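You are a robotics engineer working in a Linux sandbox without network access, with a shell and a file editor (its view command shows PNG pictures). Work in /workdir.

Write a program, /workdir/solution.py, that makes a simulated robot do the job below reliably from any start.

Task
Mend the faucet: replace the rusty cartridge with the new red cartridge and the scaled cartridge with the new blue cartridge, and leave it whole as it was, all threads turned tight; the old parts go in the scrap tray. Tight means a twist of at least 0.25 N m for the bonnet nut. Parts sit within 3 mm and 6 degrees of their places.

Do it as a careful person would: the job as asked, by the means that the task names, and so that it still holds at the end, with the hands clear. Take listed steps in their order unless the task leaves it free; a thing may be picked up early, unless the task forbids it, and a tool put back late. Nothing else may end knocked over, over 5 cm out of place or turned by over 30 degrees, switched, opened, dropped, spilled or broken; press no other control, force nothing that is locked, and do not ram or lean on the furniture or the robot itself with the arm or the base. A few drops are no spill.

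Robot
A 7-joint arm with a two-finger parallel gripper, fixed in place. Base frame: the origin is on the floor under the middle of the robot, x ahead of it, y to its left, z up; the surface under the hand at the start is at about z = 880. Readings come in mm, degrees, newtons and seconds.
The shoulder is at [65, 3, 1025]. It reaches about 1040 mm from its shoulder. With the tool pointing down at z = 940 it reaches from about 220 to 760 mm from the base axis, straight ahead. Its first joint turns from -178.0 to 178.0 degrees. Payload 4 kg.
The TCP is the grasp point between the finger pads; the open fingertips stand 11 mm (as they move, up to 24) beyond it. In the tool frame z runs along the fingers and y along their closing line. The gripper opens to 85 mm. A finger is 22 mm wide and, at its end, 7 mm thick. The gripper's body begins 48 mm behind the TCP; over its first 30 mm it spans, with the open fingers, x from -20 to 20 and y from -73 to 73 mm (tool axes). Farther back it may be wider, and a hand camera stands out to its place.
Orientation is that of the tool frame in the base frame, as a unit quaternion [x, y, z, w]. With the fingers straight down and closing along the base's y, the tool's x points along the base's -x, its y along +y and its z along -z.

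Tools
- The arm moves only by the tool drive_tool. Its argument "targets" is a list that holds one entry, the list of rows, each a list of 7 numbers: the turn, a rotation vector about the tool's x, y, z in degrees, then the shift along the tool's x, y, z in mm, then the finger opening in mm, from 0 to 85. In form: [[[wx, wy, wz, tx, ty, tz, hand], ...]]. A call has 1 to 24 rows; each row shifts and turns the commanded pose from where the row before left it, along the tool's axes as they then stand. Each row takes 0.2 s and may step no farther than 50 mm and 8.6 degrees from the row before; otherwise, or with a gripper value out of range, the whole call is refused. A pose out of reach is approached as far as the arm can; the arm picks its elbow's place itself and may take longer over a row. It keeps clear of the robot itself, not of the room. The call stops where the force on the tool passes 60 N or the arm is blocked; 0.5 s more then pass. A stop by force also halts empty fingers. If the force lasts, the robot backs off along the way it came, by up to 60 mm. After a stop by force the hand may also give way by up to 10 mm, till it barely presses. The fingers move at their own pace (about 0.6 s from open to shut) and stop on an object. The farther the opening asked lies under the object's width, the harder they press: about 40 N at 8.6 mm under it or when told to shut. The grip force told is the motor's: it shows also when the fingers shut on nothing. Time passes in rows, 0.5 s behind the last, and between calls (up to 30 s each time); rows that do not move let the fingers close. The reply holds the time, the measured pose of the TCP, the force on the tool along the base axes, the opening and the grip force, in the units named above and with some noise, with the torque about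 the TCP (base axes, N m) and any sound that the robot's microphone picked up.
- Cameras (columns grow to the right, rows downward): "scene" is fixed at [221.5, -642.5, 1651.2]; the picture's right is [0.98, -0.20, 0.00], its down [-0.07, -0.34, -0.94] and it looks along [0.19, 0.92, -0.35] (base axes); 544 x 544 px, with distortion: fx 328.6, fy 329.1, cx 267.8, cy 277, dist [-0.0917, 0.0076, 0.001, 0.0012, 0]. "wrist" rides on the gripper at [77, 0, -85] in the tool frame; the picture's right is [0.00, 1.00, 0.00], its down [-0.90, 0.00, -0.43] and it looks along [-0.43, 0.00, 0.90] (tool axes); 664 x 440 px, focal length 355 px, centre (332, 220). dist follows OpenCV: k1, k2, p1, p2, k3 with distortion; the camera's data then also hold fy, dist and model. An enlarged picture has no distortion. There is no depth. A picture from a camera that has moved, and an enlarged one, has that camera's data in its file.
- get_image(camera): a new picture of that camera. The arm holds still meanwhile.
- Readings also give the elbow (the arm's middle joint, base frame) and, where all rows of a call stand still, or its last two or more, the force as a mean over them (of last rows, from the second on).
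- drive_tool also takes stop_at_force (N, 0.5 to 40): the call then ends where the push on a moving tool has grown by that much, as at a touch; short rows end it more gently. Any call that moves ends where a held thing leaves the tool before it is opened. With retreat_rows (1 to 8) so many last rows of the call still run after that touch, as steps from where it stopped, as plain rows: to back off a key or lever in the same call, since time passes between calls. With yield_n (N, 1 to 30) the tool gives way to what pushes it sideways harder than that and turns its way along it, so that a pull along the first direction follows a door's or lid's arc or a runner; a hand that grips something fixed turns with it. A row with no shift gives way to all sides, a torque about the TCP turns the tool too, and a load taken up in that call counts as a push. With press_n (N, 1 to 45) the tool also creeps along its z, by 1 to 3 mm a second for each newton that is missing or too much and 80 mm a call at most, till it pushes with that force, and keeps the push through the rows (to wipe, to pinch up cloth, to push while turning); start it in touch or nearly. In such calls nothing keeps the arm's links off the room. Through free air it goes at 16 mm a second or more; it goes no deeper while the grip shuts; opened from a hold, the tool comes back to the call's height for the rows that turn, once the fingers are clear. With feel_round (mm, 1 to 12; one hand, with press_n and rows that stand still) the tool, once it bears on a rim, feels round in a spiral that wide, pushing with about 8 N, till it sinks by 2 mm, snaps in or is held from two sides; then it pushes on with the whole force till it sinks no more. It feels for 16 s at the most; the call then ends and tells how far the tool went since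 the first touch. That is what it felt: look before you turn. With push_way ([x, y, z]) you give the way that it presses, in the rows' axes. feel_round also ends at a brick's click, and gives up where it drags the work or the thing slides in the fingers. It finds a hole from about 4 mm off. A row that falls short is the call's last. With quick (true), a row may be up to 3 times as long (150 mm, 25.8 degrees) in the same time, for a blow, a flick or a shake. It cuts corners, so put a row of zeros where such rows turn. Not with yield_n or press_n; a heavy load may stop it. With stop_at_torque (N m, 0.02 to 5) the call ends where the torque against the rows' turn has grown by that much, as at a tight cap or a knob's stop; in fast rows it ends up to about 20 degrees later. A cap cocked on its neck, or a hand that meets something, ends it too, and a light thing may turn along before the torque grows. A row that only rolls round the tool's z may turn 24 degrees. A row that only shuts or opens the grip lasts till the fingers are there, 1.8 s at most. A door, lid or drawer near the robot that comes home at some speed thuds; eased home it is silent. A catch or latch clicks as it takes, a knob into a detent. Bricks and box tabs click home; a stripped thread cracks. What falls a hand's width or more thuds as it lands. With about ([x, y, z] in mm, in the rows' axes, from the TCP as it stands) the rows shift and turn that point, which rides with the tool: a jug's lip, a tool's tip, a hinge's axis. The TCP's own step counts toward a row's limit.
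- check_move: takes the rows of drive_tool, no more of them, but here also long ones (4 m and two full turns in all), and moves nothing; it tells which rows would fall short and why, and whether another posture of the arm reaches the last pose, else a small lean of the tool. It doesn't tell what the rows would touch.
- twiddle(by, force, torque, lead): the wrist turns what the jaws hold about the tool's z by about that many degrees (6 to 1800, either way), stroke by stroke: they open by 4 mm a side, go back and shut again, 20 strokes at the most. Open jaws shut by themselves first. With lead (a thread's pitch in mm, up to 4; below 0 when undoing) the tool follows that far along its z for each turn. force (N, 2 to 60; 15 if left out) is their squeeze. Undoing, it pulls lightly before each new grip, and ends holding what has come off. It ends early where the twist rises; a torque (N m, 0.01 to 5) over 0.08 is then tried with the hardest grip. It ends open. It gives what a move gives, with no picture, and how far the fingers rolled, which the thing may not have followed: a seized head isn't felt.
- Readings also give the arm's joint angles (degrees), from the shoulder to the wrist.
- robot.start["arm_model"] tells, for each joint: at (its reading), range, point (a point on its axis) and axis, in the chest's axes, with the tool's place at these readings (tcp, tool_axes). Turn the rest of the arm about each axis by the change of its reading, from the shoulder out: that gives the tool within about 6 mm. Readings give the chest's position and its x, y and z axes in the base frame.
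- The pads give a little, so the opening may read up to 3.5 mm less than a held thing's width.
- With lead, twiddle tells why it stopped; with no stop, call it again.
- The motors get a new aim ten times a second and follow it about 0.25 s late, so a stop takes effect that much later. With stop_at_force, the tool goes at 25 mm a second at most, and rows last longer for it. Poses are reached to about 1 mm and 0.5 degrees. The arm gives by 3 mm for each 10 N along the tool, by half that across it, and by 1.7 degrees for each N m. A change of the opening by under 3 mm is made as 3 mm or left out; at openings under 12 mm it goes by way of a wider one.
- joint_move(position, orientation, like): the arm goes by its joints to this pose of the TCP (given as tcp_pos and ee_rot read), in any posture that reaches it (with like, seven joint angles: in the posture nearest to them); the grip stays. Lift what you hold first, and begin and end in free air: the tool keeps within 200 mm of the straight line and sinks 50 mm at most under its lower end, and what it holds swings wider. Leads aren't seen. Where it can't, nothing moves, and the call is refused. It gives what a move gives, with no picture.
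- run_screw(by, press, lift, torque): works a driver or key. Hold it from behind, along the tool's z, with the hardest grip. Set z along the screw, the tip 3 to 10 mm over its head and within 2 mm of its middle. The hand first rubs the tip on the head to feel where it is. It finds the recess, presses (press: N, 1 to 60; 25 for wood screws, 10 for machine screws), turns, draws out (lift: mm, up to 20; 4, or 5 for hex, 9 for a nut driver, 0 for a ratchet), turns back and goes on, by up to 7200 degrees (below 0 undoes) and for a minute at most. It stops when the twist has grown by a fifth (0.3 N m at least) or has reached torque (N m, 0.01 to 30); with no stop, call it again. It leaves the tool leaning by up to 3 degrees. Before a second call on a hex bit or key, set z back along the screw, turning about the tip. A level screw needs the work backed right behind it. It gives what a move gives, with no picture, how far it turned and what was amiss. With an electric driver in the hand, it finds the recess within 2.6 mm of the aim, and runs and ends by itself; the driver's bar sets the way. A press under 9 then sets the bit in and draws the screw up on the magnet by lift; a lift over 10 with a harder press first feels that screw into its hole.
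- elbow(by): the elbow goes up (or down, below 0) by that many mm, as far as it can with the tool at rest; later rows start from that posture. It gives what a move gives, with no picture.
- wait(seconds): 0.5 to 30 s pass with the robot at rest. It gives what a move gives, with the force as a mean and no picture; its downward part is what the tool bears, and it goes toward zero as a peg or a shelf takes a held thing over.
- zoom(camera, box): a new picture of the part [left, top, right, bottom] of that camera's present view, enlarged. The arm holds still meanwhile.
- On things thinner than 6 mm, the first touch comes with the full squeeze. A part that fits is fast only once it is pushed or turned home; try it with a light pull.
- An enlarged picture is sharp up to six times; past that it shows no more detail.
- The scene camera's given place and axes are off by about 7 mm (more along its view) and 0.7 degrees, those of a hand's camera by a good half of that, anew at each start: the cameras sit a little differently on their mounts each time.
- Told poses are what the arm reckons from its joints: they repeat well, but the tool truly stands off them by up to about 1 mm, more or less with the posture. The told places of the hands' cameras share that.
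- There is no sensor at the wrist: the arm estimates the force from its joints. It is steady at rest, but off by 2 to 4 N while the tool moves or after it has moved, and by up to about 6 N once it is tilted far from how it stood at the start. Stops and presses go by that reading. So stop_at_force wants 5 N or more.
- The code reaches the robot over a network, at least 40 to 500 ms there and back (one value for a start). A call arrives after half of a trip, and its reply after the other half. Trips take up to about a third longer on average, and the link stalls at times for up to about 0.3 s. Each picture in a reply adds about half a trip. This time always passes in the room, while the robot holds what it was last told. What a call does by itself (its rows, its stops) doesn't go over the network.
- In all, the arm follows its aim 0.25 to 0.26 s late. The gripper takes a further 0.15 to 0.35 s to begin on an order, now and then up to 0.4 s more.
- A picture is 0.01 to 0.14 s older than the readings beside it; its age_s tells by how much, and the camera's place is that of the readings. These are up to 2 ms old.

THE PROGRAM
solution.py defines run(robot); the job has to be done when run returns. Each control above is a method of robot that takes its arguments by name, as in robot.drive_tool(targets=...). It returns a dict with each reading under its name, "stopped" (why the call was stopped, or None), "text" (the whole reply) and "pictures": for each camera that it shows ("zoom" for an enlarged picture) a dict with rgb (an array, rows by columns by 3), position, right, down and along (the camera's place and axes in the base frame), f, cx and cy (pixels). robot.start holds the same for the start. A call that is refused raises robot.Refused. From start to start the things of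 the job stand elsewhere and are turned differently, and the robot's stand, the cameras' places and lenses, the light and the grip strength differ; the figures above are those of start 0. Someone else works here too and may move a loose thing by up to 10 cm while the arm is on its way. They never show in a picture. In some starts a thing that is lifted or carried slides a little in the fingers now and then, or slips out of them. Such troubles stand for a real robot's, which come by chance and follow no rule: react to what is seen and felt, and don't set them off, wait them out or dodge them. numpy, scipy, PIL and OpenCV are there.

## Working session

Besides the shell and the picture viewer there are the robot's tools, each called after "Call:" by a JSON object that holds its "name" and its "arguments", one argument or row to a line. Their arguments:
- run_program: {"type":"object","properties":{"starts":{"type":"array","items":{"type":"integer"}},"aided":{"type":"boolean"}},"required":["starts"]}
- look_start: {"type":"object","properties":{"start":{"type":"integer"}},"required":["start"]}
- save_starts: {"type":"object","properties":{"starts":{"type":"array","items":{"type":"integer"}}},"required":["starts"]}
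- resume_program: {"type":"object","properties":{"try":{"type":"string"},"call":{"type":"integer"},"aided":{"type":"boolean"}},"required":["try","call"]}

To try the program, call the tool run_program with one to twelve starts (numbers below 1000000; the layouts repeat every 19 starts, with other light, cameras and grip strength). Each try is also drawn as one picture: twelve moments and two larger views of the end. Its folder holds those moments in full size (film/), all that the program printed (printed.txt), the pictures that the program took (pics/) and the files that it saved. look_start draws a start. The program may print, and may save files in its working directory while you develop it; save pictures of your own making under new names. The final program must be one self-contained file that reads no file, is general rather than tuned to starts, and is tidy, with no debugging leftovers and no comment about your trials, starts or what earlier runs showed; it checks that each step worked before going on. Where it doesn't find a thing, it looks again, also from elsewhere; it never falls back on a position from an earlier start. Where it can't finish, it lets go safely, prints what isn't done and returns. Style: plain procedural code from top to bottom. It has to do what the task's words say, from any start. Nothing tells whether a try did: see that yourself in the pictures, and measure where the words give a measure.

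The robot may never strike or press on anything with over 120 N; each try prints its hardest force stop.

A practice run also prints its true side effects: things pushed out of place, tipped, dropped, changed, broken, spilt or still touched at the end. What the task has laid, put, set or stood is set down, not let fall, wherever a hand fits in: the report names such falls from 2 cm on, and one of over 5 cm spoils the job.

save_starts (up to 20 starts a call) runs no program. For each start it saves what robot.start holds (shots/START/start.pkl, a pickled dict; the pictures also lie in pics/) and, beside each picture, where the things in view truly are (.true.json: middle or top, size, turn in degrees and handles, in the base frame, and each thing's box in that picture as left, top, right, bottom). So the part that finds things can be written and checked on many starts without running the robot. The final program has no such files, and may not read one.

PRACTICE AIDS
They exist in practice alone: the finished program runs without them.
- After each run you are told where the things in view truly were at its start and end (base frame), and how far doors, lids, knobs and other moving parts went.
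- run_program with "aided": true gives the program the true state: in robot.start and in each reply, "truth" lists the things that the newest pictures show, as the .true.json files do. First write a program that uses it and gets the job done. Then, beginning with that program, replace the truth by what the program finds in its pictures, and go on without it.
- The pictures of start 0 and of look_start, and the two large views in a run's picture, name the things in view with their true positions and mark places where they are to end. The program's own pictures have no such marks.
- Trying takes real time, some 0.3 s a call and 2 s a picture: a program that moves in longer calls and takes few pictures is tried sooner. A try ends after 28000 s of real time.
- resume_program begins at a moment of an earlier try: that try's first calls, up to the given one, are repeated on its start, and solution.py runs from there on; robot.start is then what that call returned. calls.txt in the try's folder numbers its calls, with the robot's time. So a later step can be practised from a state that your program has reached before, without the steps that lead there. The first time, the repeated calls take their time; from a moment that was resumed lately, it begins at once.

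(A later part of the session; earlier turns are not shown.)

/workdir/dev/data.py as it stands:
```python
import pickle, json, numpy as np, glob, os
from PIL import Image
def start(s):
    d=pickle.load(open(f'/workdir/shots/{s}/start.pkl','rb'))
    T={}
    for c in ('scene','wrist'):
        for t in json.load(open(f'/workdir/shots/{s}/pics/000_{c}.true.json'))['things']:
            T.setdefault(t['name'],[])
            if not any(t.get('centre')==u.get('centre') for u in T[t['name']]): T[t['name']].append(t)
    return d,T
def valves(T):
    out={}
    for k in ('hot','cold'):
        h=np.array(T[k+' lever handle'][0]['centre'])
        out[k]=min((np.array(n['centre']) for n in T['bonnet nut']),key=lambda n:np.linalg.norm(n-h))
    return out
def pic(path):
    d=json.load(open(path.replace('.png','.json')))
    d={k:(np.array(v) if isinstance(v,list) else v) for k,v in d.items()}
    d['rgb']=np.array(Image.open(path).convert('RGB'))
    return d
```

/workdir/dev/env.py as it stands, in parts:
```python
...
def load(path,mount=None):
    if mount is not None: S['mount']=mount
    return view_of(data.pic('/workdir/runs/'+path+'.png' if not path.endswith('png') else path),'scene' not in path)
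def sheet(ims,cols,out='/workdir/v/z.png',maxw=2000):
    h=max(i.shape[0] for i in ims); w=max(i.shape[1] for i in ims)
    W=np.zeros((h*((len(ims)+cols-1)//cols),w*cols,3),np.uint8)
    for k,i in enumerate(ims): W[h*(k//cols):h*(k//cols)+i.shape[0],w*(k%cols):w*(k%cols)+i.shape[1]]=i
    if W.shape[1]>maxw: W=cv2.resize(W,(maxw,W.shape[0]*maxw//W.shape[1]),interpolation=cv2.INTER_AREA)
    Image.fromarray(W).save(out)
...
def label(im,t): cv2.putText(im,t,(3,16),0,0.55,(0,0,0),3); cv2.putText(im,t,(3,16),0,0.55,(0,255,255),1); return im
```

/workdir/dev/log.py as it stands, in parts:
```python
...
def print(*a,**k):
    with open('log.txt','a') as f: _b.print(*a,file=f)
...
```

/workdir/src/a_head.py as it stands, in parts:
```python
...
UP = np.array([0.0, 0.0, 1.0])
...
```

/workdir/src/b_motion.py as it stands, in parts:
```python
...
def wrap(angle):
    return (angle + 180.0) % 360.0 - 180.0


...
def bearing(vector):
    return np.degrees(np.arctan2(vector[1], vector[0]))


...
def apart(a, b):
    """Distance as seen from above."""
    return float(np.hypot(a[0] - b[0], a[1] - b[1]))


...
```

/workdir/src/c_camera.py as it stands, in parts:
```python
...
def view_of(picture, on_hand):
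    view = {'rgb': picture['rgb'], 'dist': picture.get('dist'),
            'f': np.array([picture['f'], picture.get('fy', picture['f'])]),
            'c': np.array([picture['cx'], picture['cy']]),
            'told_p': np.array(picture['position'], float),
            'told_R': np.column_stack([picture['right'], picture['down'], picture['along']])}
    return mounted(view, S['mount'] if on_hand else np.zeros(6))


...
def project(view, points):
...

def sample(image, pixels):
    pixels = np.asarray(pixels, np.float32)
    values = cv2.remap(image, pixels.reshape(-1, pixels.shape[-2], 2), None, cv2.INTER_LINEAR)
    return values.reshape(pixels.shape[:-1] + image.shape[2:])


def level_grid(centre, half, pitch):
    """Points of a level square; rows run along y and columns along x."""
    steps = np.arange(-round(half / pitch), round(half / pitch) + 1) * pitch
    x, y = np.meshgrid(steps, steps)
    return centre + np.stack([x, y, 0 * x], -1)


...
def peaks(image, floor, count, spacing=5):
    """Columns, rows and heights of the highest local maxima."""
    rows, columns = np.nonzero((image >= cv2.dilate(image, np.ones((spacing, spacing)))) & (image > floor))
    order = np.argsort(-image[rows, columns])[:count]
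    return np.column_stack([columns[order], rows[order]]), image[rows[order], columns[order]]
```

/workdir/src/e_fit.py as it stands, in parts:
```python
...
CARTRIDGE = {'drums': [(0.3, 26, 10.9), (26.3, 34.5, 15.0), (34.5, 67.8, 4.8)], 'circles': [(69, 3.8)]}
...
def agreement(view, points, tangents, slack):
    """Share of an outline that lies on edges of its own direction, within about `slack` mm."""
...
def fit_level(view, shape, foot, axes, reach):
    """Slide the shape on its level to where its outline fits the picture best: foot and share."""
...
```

View /workdir/v/z.png

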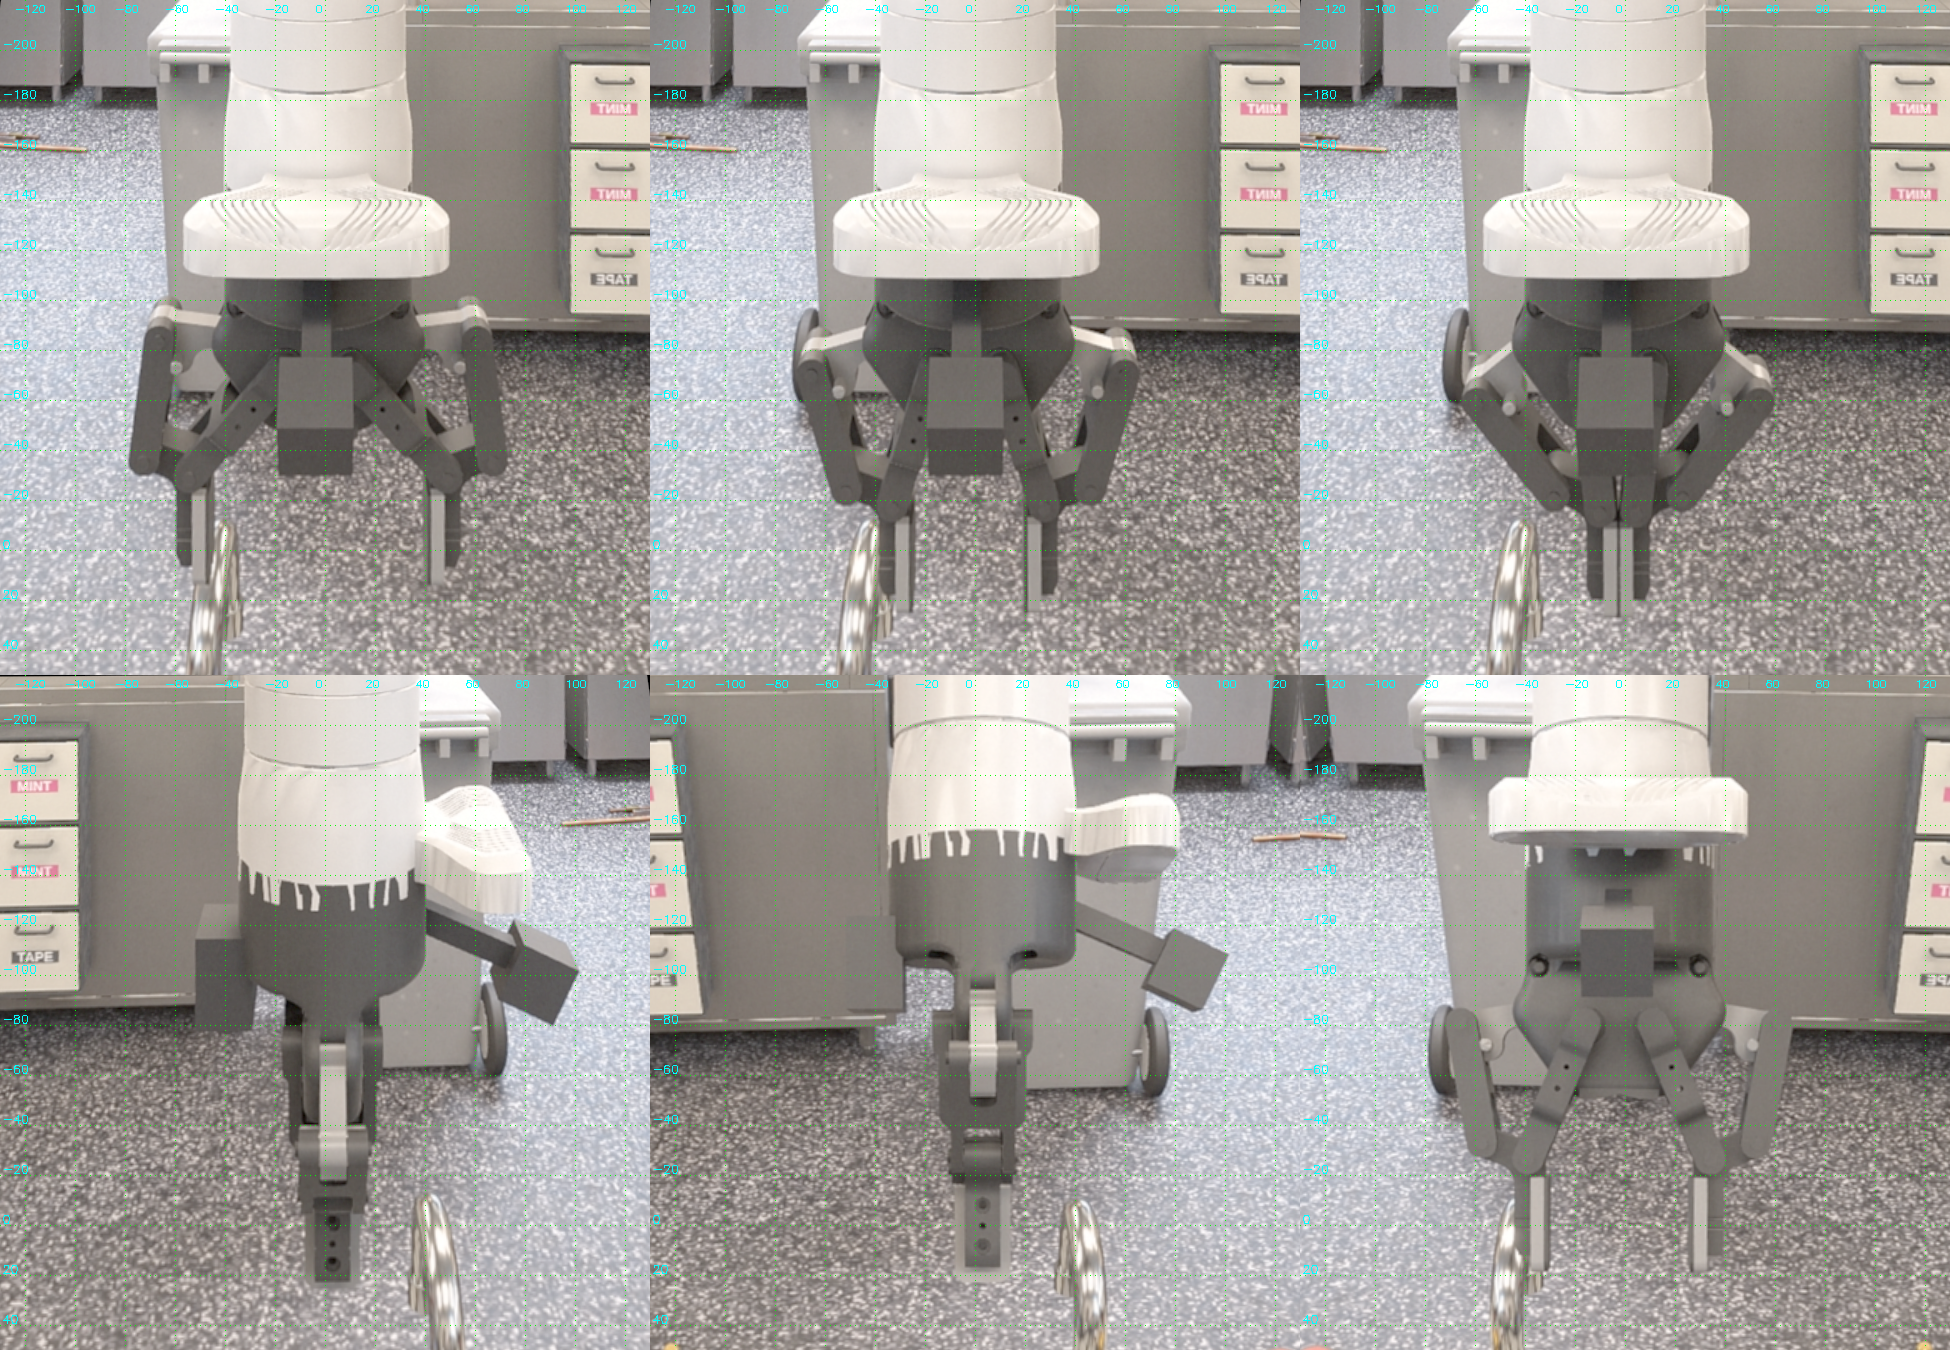

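```bash
cd /workdir; cat runs/006_start0/pics/148_wrist.json; echo; cat runs/006_start0/pics/149_zoom.json; echo; cat runs/018_start22/pics/*zoom.json | head -c 400; echo; grep -n zoom runs/006_start0/calls.txt | head -3; cat > /tmp/a.py <<'E'
exec(open('/workdir/dev/env.py').read())
I=np.eye(3)
def ringscan(files,xy,zs,rs,title):
    vs=[load(f) for f in files]
    M=np.zeros((len(zs),len(rs)))
    a=np.linspace(0,2*np.pi,90,endpoint=False); ring=np.column_stack([np.cos(a),np.sin(a),0*a]); tg=np.cross(UP,ring)
    for v in vs:
        P=np.array([xy[0],xy[1],0])+rs[None,:,None,None]*ring+zs[:,None,None,None]*UP
        M+=agreement(v,P,tg,0.15)/len(vs)
    px,h=peaks(M.astype(np.float32),0.2,10,5)
    print(title,' '.join('(z%.1f r%.1f %.2f)'%(zs[r],rs[c],s) for (c,r),s in zip(px,h)))
ringscan([f'006_start0/pics/{k}_zoom' for k in (190,194,197)],(530.4,173.3),np.arange(940,975,0.2),np.arange(9,19,0.1),'seat')
ringscan([f'006_start0/pics/{k}_zoom' for k in (156,160)],(530.0,173.3),np.arange(960,1016,0.2),np.arange(2,19,0.1),'old')
ringscan([f'003_start0/pics/{k}_zoom' for k in ('006','011','017')],(367.0,50.7),np.arange(876,952,0.2),np.arange(2,19,0.1),'red')
ringscan([f'006_start0/pics/{k}_zoom' for k in ('149','177')],(499.8,74.),np.arange(876,910,0.2),np.arange(2,24,0.1),'nut')
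ims=[]
v=load('006_start0/pics/149_zoom'); g=level_grid(np.array([478.75+20,17.6,902.]),45,0.1); im=sample(v['rgb'],project(v,g)).copy()
for k in range(0,900,50): im[k,::5]=im[::5,k]=(0,255,0)
ims.append(im)
v=load('003_start0/pics/034_zoom'); g=level_grid(np.array([327.6-20,173.6,1017.]),45,0.1); im=sample(v['rgb'],project(v,g)).copy()
for k in range(0,900,50): im[k,::5]=im[::5,k]=(0,255,0)
ims.append(im)
sheet(ims,2,maxw=1400)
E
python3 /tmp/a.py
```

```text
{"position": [575.8, 74.9, 1085.1], "right": [0.0049, -1.0, 0.0064], "down": [-0.9047, -0.0017, 0.4261], "along": [-0.426, -0.0078, -0.9047], "f": 355.3, "cx": 332.0, "cy": 220.0, "age_s": 0.046}
{"position": [575.9, 74.9, 1085.0], "right": [0.0048, -1.0, 0.0063], "down": [-0.9046, -0.0017, 0.4262], "along": [-0.4262, -0.0076, -0.9046], "f": 877.1, "cx": 340.6, "cy": 266.9, "age_s": 0.039}
{"position": [400.2, -492.7, 1490.3], "right": [0.9997, -0.023, 0.0], "down": [-0.0102, -0.4436, -0.8962], "along": [0.0206, 0.8959, -0.4437], "f": 880.1, "cx": 256.5, "cy": 229.8, "age_s": 0.052}{"position": [400.2, -492.7, 1490.3], "right": [0.9997, -0.023, 0.0], "down": [-0.0102, -0.4436, -0.8962], "along": [0.0206, 0.8959, -0.4437], "f": 880.1, "cx": 256.5, "cy": 229.8, "age_s": 0.059}{"positi
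20:20 24.1 s zoom
29:29 34.7 s zoom
35:35 40.6 s zoom
seat (z968.4 r16.4 0.67) (z969.8 r16.2 0.60) (z970.2 r12.6 0.56) (z967.8 r11.5 0.51) (z969.2 r12.8 0.51) (z968.8 r11.4 0.45) (z964.2 r16.5 0.39) (z944.6 r11.7 0.35) (z959.8 r16.6 0.34) (z943.8 r11.8 0.34)Traceback (most recent call last):
  File "/tmp/a.py", line 13, in <module>
    ringscan([f'006_start0/pics/{k}_zoom' for k in (156,160)],(530.0,173.3),np.arange(960,1016,0.2),np.arange(2,19,0.1),'old')
    ~~~~~~~~^^^^^^^^^^^^^^^^^^^^^^^^^^^^^^^^^^^^^^^^^^^^^^^^^^^^^^^^^^^^^^^^^^^^^^^^^^^^^^^^^^^^^^^^^^^^^^^^^^^^^^^^^^^^^^^^^^
  File "/tmp/a.py", line 9, in ringscan
    M+=agreement(v,P,tg,0.15)/len(vs)
       ~~~~~~~~~^^^^^^^^^^^^^
  File "<string>", line 400, in agreement
  File "<string>", line 221, in sample
cv2.error: OpenCV(4.12.0) /io/opencv/modules/imgproc/src/imgwarp.cpp:1713: error: (-215:Assertion failed) dst.cols < SHRT_MAX && dst.rows < SHRT_MAX && src.cols < SHRT_MAX && src.rows < SHRT_MAX in function 'remap'
```

View /workdir/v/z.png

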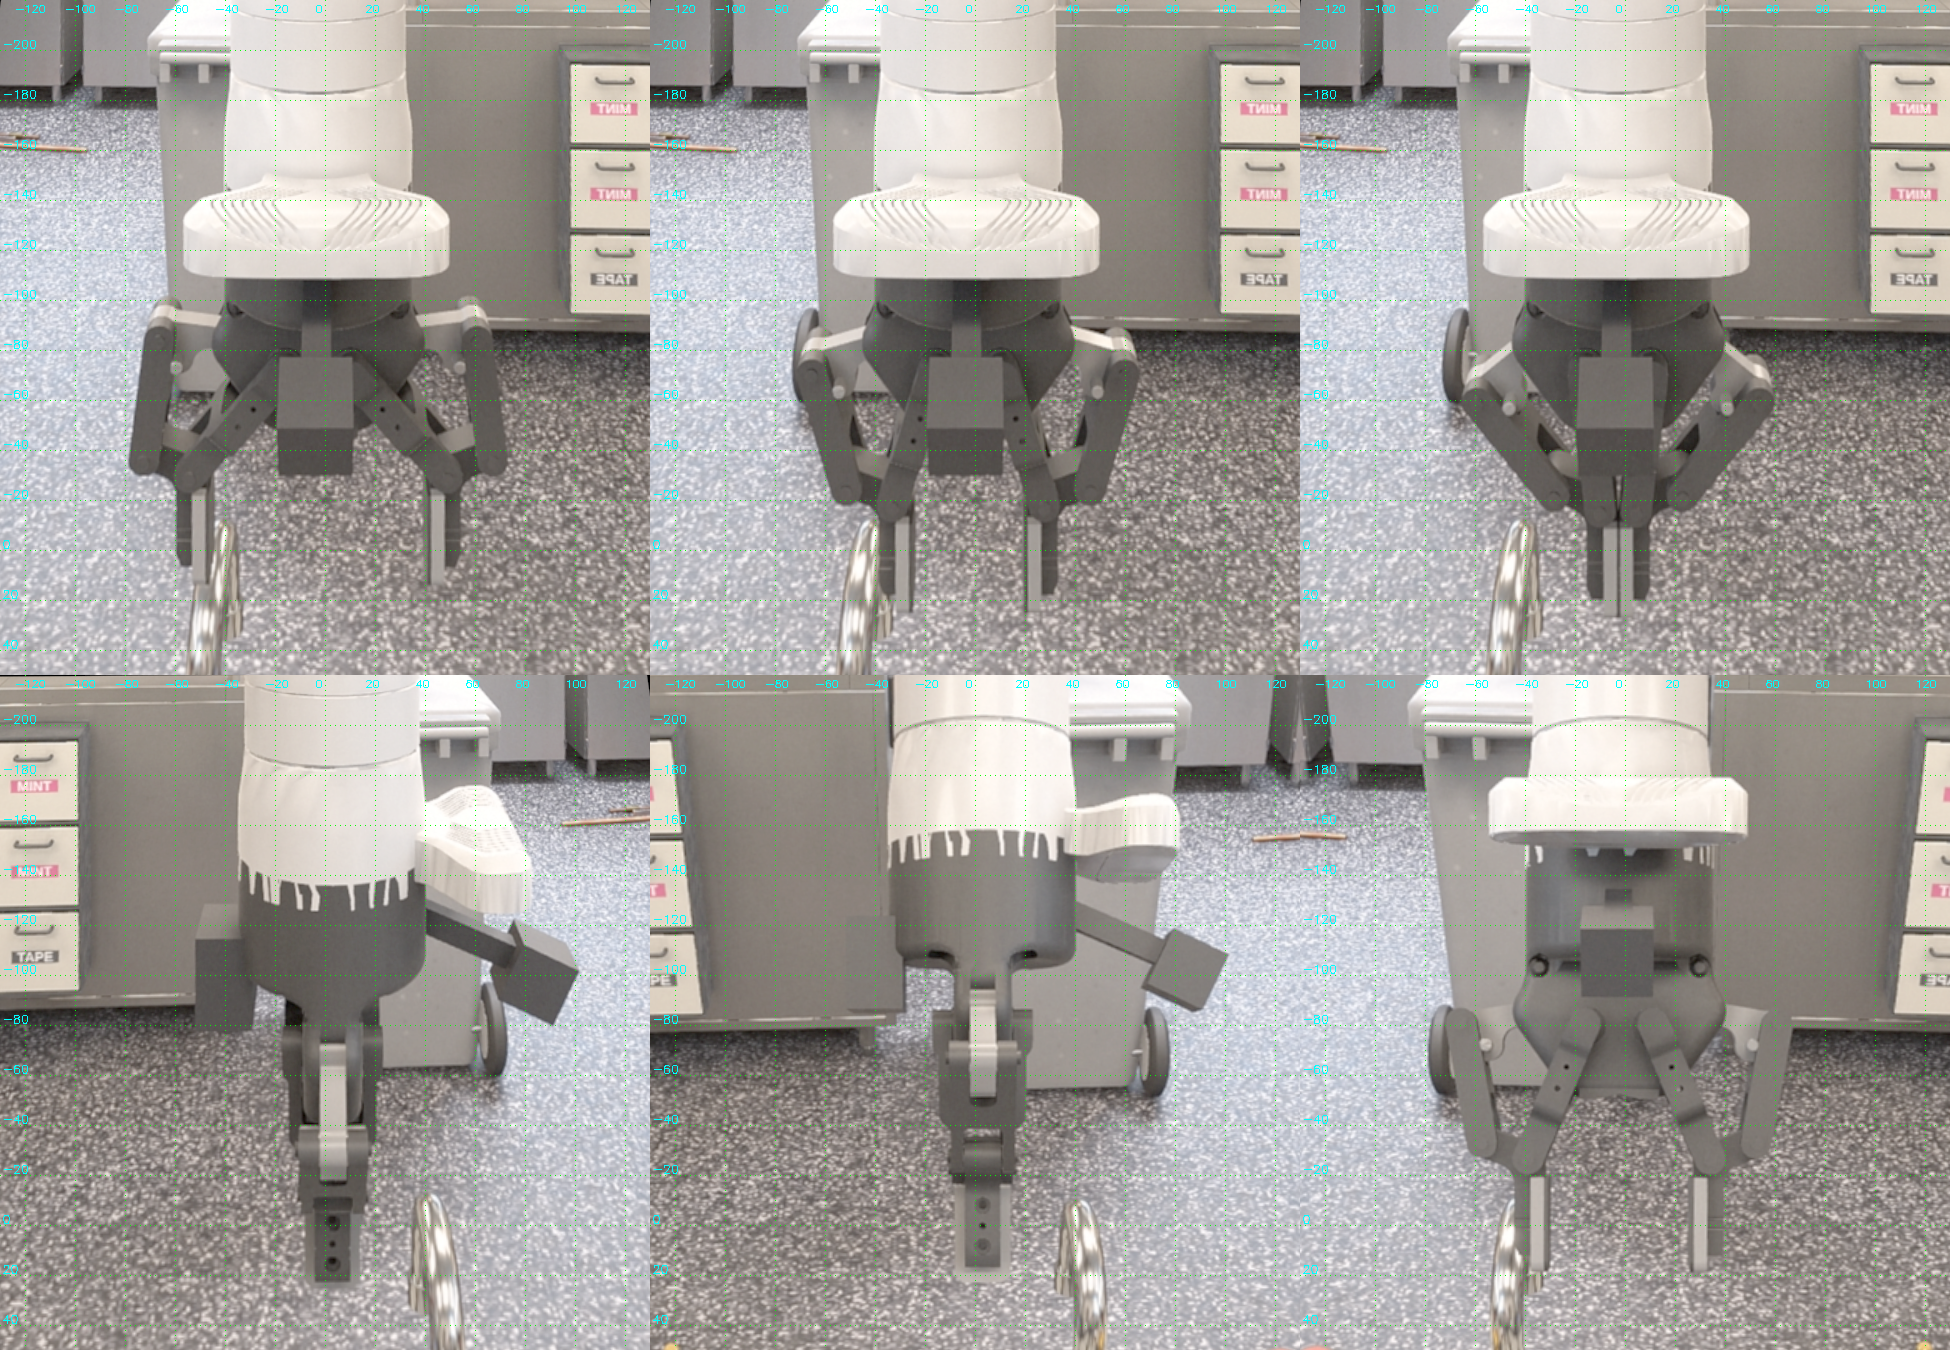

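```bash
cd /workdir; python3 - <<'E'
s=open('src/c_camera.py').read()
old=s[s.index("def sample("):s.index("def level_grid")]
new='''def sample(image, pixels):
    flat = np.asarray(pixels, np.float32).reshape(-1, 2)
    padded = np.pad(flat, ((0, 512 - len(flat) % 512), (0, 0))).reshape(-1, 512, 2)
    values = cv2.remap(image, padded, None, cv2.INTER_LINEAR).reshape((-1,) + image.shape[2:])
    return values[:len(flat)].reshape(np.shape(pixels)[:-1] + image.shape[2:])


'''
open('src/c_camera.py','w').write(s.replace(old,new))
E
echo "import os
if os.path.exists('/workdir/v/z.png'): os.remove('/workdir/v/z.png')" >> dev/env.py
cat >> /tmp/a.py <<'E'
for a,b in (('006_start0/pics/148_wrist','006_start0/pics/149_zoom'),('006_start0/pics/159_wrist','006_start0/pics/160_zoom'),('003_start0/pics/033_wrist','003_start0/pics/034_zoom')):
    va,vb=load(a),load(b); px=np.dstack(np.meshgrid(np.arange(664.),np.arange(440.)))
    A=sample(va['rgb'],(px-vb['c'])/vb['f']*va['f']+va['c']).mean(-1).astype(np.float32); B=cv2.GaussianBlur(vb['rgb'].mean(-1).astype(np.float32),(0,0),1.5)
    W=np.eye(2,3,dtype=np.float32); cv2.findTransformECC(B,A,W,cv2.MOTION_TRANSLATION); print(W[:,2],'if corner convention',0.5-0.5*vb['f'][0]/va['f'][0])
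E
python3 /tmp/a.py
```

```text
seat (z968.4 r16.4 0.67) (z969.8 r16.2 0.60) (z970.2 r12.6 0.56) (z967.8 r11.5 0.51) (z969.2 r12.8 0.51) (z968.8 r11.4 0.45) (z964.2 r16.5 0.39) (z944.6 r11.7 0.35) (z959.8 r16.6 0.34) (z943.8 r11.8 0.34)
old (z978.6 r14.9 0.56) (z1012.4 r4.5 0.51) (z1013.8 r3.4 0.43) (z969.4 r16.1 0.42) (z979.2 r4.7 0.36) (z966.8 r16.2 0.34) (z979.8 r14.3 0.34) (z974.8 r17.1 0.33) (z969.2 r14.8 0.33) (z972.2 r16.0 0.32)
red (z915.0 r14.2 0.62) (z914.0 r14.9 0.61) (z949.2 r3.5 0.58) (z915.0 r4.8 0.39) (z887.6 r11.2 0.37) (z883.8 r11.3 0.37) (z948.0 r4.7 0.36) (z905.2 r15.0 0.36) (z881.2 r11.0 0.32) (z880.4 r9.5 0.24)
nut (z905.4 r5.5 0.85) (z905.2 r21.5 0.70) (z880.8 r21.2 0.38) (z909.4 r3.0 0.20)
[-0.8  -0.59] if corner convention -0.7343090346186321
[-0.72 -0.39] if corner convention -0.7022234731213057
[-0.3  -0.31] if corner convention -0.6224317478187447
```

View /workdir/v/z.png

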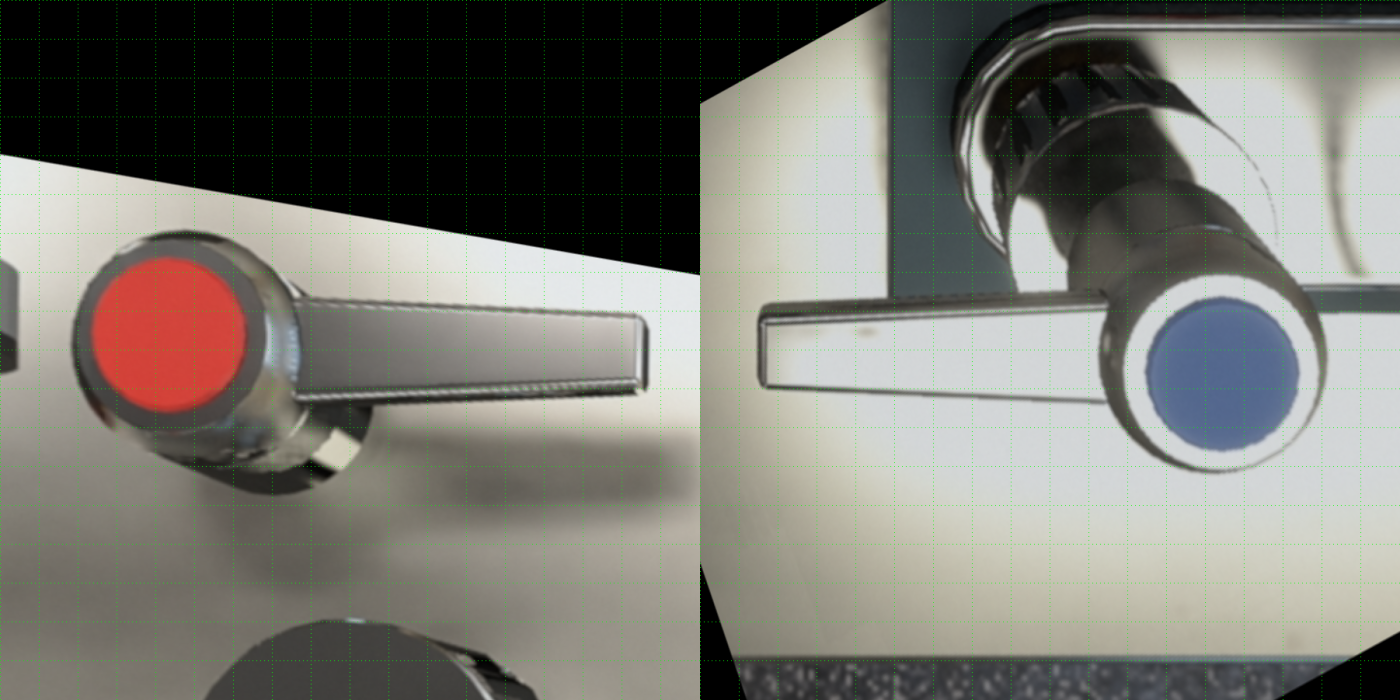

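```bash
cd /workdir; cat dev/e6.py | head -60; echo ----; cat dev/e7.py; grep -h "stop " runs/010_start0/printed.txt | grep -v "stop None" | cut -c1-60,200-500 | head; grep -h -o "heard.*" runs/*/printed.txt | sort | uniq -c
```

```text
def run(robot):
    init(robot); show('start'); S['g']=0
    for k in range(36):
        r=roll(-3); a=r['wrist_torque'][2]
        r=drive([[0,0,0,0,0,0,0]]*4)
        t=[t for t in snap()['truth'] if 'nut' in t['name'] and t['centre'][0]>500]
        print(k,'yaw %.1f'%yaw_of(S['R']),a,r['wrist_torque'],r['force'],t[0]['yaw'],t[0]['centre'],[l for l in r['text'].split('\n') if 'sound' in l or 'mean' in l or 'crack' in l])
----
def nut():
    t=[t for t in snap()['truth'] if 'nut' in t['name'] and t['centre'][0]>500]
    print('    nut',t[0]['yaw'],t[0]['centre'])
def run(robot):
    init(robot); show('start'); S['g']=0
    V=np.array([531.4,174.7])
    roll(30,0,5); show('undone'); nut()
    grip(56); go([*V,980.5],60); go([*V,980.5],60)
    r=note(robot.twiddle(by=80,force=30,torque=0.5,lead=1.5)); show('tw'); print(r['text'].split('chest axes')[1]); nut()
    go([*V,980.5],0,56); grip(0)
    roll(40,0,5); show('undone'); nut()
    grip(56); go([*V,980.5],60); go([*V,980.5],60); grip(0); show('grip')
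    roll(-80,0,3.4,stop_at_torque=0.5); show('tight'); nut()
    roll(-20,0,1,stop_at_torque=0.5); show('tight'); nut()
    roll(-20,0,1,stop_at_torque=0.5); show('tight'); nut()
    grip(56); go([*V,1060],60); snap('red')
    P=np.array([480.3,19.6])
    go([*P,1060],0,44); go([*P,905.5],0); go([*P,905.5],0); grip(0); show('grip')
    go([*P,1060],0); go([*V,1060],0); go([*V,1043],0); go([*V,1043],0); show('over'); snap('hot l')
    for i in range(14):
        drive([[0,0,0,0,0,2.5,0]]); show('push'); print(S['r']['text'].split('chest axes')[1].split('\n')[1:]); snap('hot l','red')
        if S['r']['force'][2]>40: break
    for i in range(6):
        drive([[0,0,0,0,0,-2.5,0]]); show('back'); snap('hot l')
        if S['r']['force'][2]<-5: break
    grip(44); go([*V,1080],0); snap('hot l','red')
tw t 401.4 p [530.8, 174.3, 980.1] yaw 55.2 z [-0.002 -0.001 to the torque asked for
tight t 419.8 p [531.8, 174.9, 980.5] yaw 27.1 z [ 0.002  0.que grew by the amount asked; the commanded pose is now the measured one
tight t 421.4 p [531.8, 174.9, 980.5] yaw 26.7 z [ 0.002  0.e grew by the amount asked; the commanded pose is now the measured one
tight t 422.9 p [531.8, 174.9, 980.5] yaw 26.3 z [ 0.002  0.ue grew by the amount asked; the commanded pose is now the measured one
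      5 heard: snap']
```

```bash
cd /workdir; tail -n 42 runs/008_start0/solution.py | cut -c1-220; grep -n "stop" runs/010_start0/printed.txt | sed -n 8,20p | sed 's/j \[.*\] stop/stop/' | cut -c1-260; grep -E "^(stroke|thread|on|turn)" runs/008_start0/printed.txt | sed 's/j \[.*\] stop/stop/' | cut -c1-200 | head -14
```

```text
    n=int(max(1,np.ceil(np.linalg.norm(p-p0)/40),np.ceil(abs(y1-y0)/8)))
    rows=[];R=R0;q=p0
    for i in range(1,n+1):
        Rn=down(y0+(y1-y0)*i/n); qn=p0+(p-p0)*i/n
        rows+=rows_to(q,R,qn,Rn,S['g'],49,8.5); R=Rn;q=qn
    return drive(rows,**k)
def tell(r,*names):
    for t in r.get('truth',[]):
        if any(n in t['name'] for n in names): print('     ',t['name'],t.get('centre'),t.get('yaw'),t.get('tilt'),t.get('foot_top_z'))
def snap(*names):
    r=S['robot'].get_image(camera='wrist'); tell(r,*names); return r
def roll(deg,dz=0,step=20,g=None,**k):
    "deg>0: counter-clockwise from above; dz>0: up"
    n=int(np.ceil(abs(deg)/step))
    return drive([[0,0,-deg/n,0,0,-dz/n,S['g'] if g is None else g]]*n,**k)
def run(robot):
    init(robot); show('start'); S['g']=30
    V=np.array([531.5,174.7])
    r=note(robot.joint_move(position=[400,60,1130],orientation=list(Rot.from_matrix(down(35)).as_quat()),like=[10,10,0,75,0,95,25])); show('jm')
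    C=np.array([368,52.])
    go([*C,1000],35,30); snap('red'); zoom_at([*C,920],40)
    go([*C,936],35);go([*C,936],35); show('at'); grip(0); show('grip'); snap('red')
    go([*C,1060],35); snap('red'); zoom_at([*C,1040],40)
    go([*V,1060],0); go([*V,1030],0); go([*V,1030],0); show('over'); snap('red');zoom_at([*V,990],40)
    for i in range(5):
        drive([[0,0,0,0,0,2,0]]*4,stop_at_force=6); show('ins'); snap('red')
        if S['r']['stopped']: break
    grip(30); show('open'); snap('red')
    go([*V,1060],0,56); snap('red'); zoom_at([*V,980],40)
    P=np.array([500.5,75.5])
    go([*P,1060],0); go([*P,904.5],0);go([*P,904.5],0); grip(0); show('grip')
    go([*P,1060],0); go([*V,1060],60); go([*V,1042],60); go([*V,1042],60); show('over'); snap('nut');zoom_at([*V,1020],40)
    for i in range(8):
        drive([[0,0,0,0,0,2,0]]*5,stop_at_force=6); show('ins'); snap('nut','red')
        if S['r']['stopped']: break
    roll(-120,-0.5,12,press_n=5); show('rolled'); snap('nut','red')
    z=S['p'][2]
    for k in range(10):
        grip(56); roll(120,0,12); go([*V,z],60); grip(0); show('grip')
        roll(-120,-0.5,12,stop_at_torque=0.3); show('rolled'); snap('nut','red'); z-=.5
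        if S['r']['stopped']: break
    print(S['r']['text'])
15:tight t 421.4 p [531.8, 174.9, 980.5] yaw 26.7 z [ 0.002  0.    -1.   ] F [3.4, 1.9, -1.0] T [-0.43, 0.5, -0.4] w 42.8 40.1 stop stopped in row 3: the torque grew by the amount asked; the commanded pose is now the measured one
17:tight t 422.9 p [531.8, 174.9, 980.5] yaw 26.3 z [ 0.002  0.    -1.   ] F [3.7, 1.9, -1.4] T [-0.33, 0.63, 0.09] w 42.8 40.3 stop stopped in row 4: the torque grew by the amount asked; the commanded pose is now the measured one
20:grip t 434.6 p [480.8, 19.4, 906.9] yaw 0.2 z [ 0.004  0.004 -1.   ] F [3.3, 1.7, -0.5] T [-0.34, 0.54, -0.08] w 28.3 39.8 stop None
21:over t 439.5 p [531.2, 174.2, 1043.7] yaw 0.3 z [ 0.006  0.    -1.   ] F [3.0, 0.6, 0.0] T [-0.05, 0.6, -0.13] w 0.0 28.4 stop None
23:push t 440.6 p [531.3, 174.5, 1041.0] yaw 0.3 z [ 0.006  0.    -1.   ] F [2.9, -0.2, 0.4] T [0.0, 0.46, -0.02] w 0.0 28.8 stop None
27:push t 441.7 p [531.2, 174.3, 1038.6] yaw 0.3 z [ 0.006  0.    -1.   ] F [2.3, 0.4, 0.1] T [-0.09, 0.41, -0.03] w 0.0 29.4 stop None
31:push t 442.9 p [531.2, 174.4, 1037.1] yaw 0.3 z [ 0.006  0.    -1.   ] F [1.4, 0.7, 1.2] T [-0.13, 0.39, -0.04] w 0.0 28.4 stop None
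35:push t 444.0 p [531.1, 174.4, 1037.1] yaw 0.3 z [ 0.008  0.002 -1.   ] F [0.7, 0.2, 6.8] T [-0.11, 0.43, -0.04] w 0.0 29.8 stop None
39:push t 445.1 p [531.1, 174.3, 1037.1] yaw 0.3 z [ 0.01   0.002 -1.   ] F [0.0, 0.0, 10.0] T [-0.12, 0.44, -0.05] w 0.0 29.9 stop None
43:push t 446.2 p [531.1, 174.3, 1037.1] yaw 0.3 z [ 0.012  0.004 -1.   ] F [-0.7, -0.2, 13.3] T [-0.14, 0.45, -0.06] w 0.0 30.0 stop None
47:push t 447.4 p [531.0, 174.3, 1037.0] yaw 0.3 z [ 0.014  0.004 -1.   ] F [-1.6, -0.6, 17.7] T [-0.16, 0.49, -0.03] w 0.0 29.9 stop None
51:push t 448.5 p [531.0, 174.3, 1037.0] yaw 0.3 z [ 0.016  0.004 -1.   ] F [-2.2, -1.0, 21.0] T [-0.14, 0.52, -0.05] w 0.0 29.8 stop None
55:push t 449.6 p [530.9, 174.3, 1037.0] yaw 0.3 z [ 0.02   0.006 -1.   ] F [-3.3, -1.3, 25.3] T [-0.17, 0.53, -0.04] w 0.0 29.8 stop None
```

```bash
cd /workdir; sed -i "s/'c': np.array(\[picture\['cx'\], picture\['cy'\]\]),/'c': np.array([picture['cx'], picture['cy']]) - 0.5,/" src/c_camera.py; sed -i 's/^M0=.*/M0=np.array([-0.22+0.08,-0.17-0.08,-0.69,0.48,-0.83,-0.58])/' dev/env.py; cat > /tmp/a.py <<'E'
exec(open('/workdir/dev/env.py').read())
ims=[]
for f,p in (('003_start0/pics/006_zoom',(368,52)),('003_start0/pics/011_zoom',(368,52)),('003_start0/pics/017_zoom',(368,52)),('003_start0/pics/023_zoom',(291,80)),('008_start0/pics/199_zoom',(368,52))):
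    v=load(f); q,s=fit_level(v,CARTRIDGE,np.array([*p,880.]),np.eye(3),5)
    b=bearing(v['p']-q); a=np.radians(np.arange(-180,180,0.25)); h=np.arange(28,-2,-0.2)
    G=q+11.1*np.stack([np.cos(a),np.sin(a),0*a],-1)[None]+h[:,None,None]*UP
    im=sample(v['rgb'],project(v,G)).copy(); im=(255*(im/255.)**0.6).astype(np.uint8)
    im[:,np.abs(wrap(np.degrees(a)-b))>88]=0
    for k in range(0,1440,120): im[::4,k]=(0,255,0); cv2.putText(im,str(k//4-180),(k,140),0,0.4,(0,255,0))
    for k in range(0,28,5): im[int((28-k)/.2),::8]=(0,255,0)
    ims.append(label(im,'%s bearing %.0f elev %.0f'%(q,b,np.degrees(np.arctan2(v['p'][2]-895,apart(v['p'],q))))))
sheet(ims,1)
E
python3 /tmp/a.py
```

```text
(no output)
```

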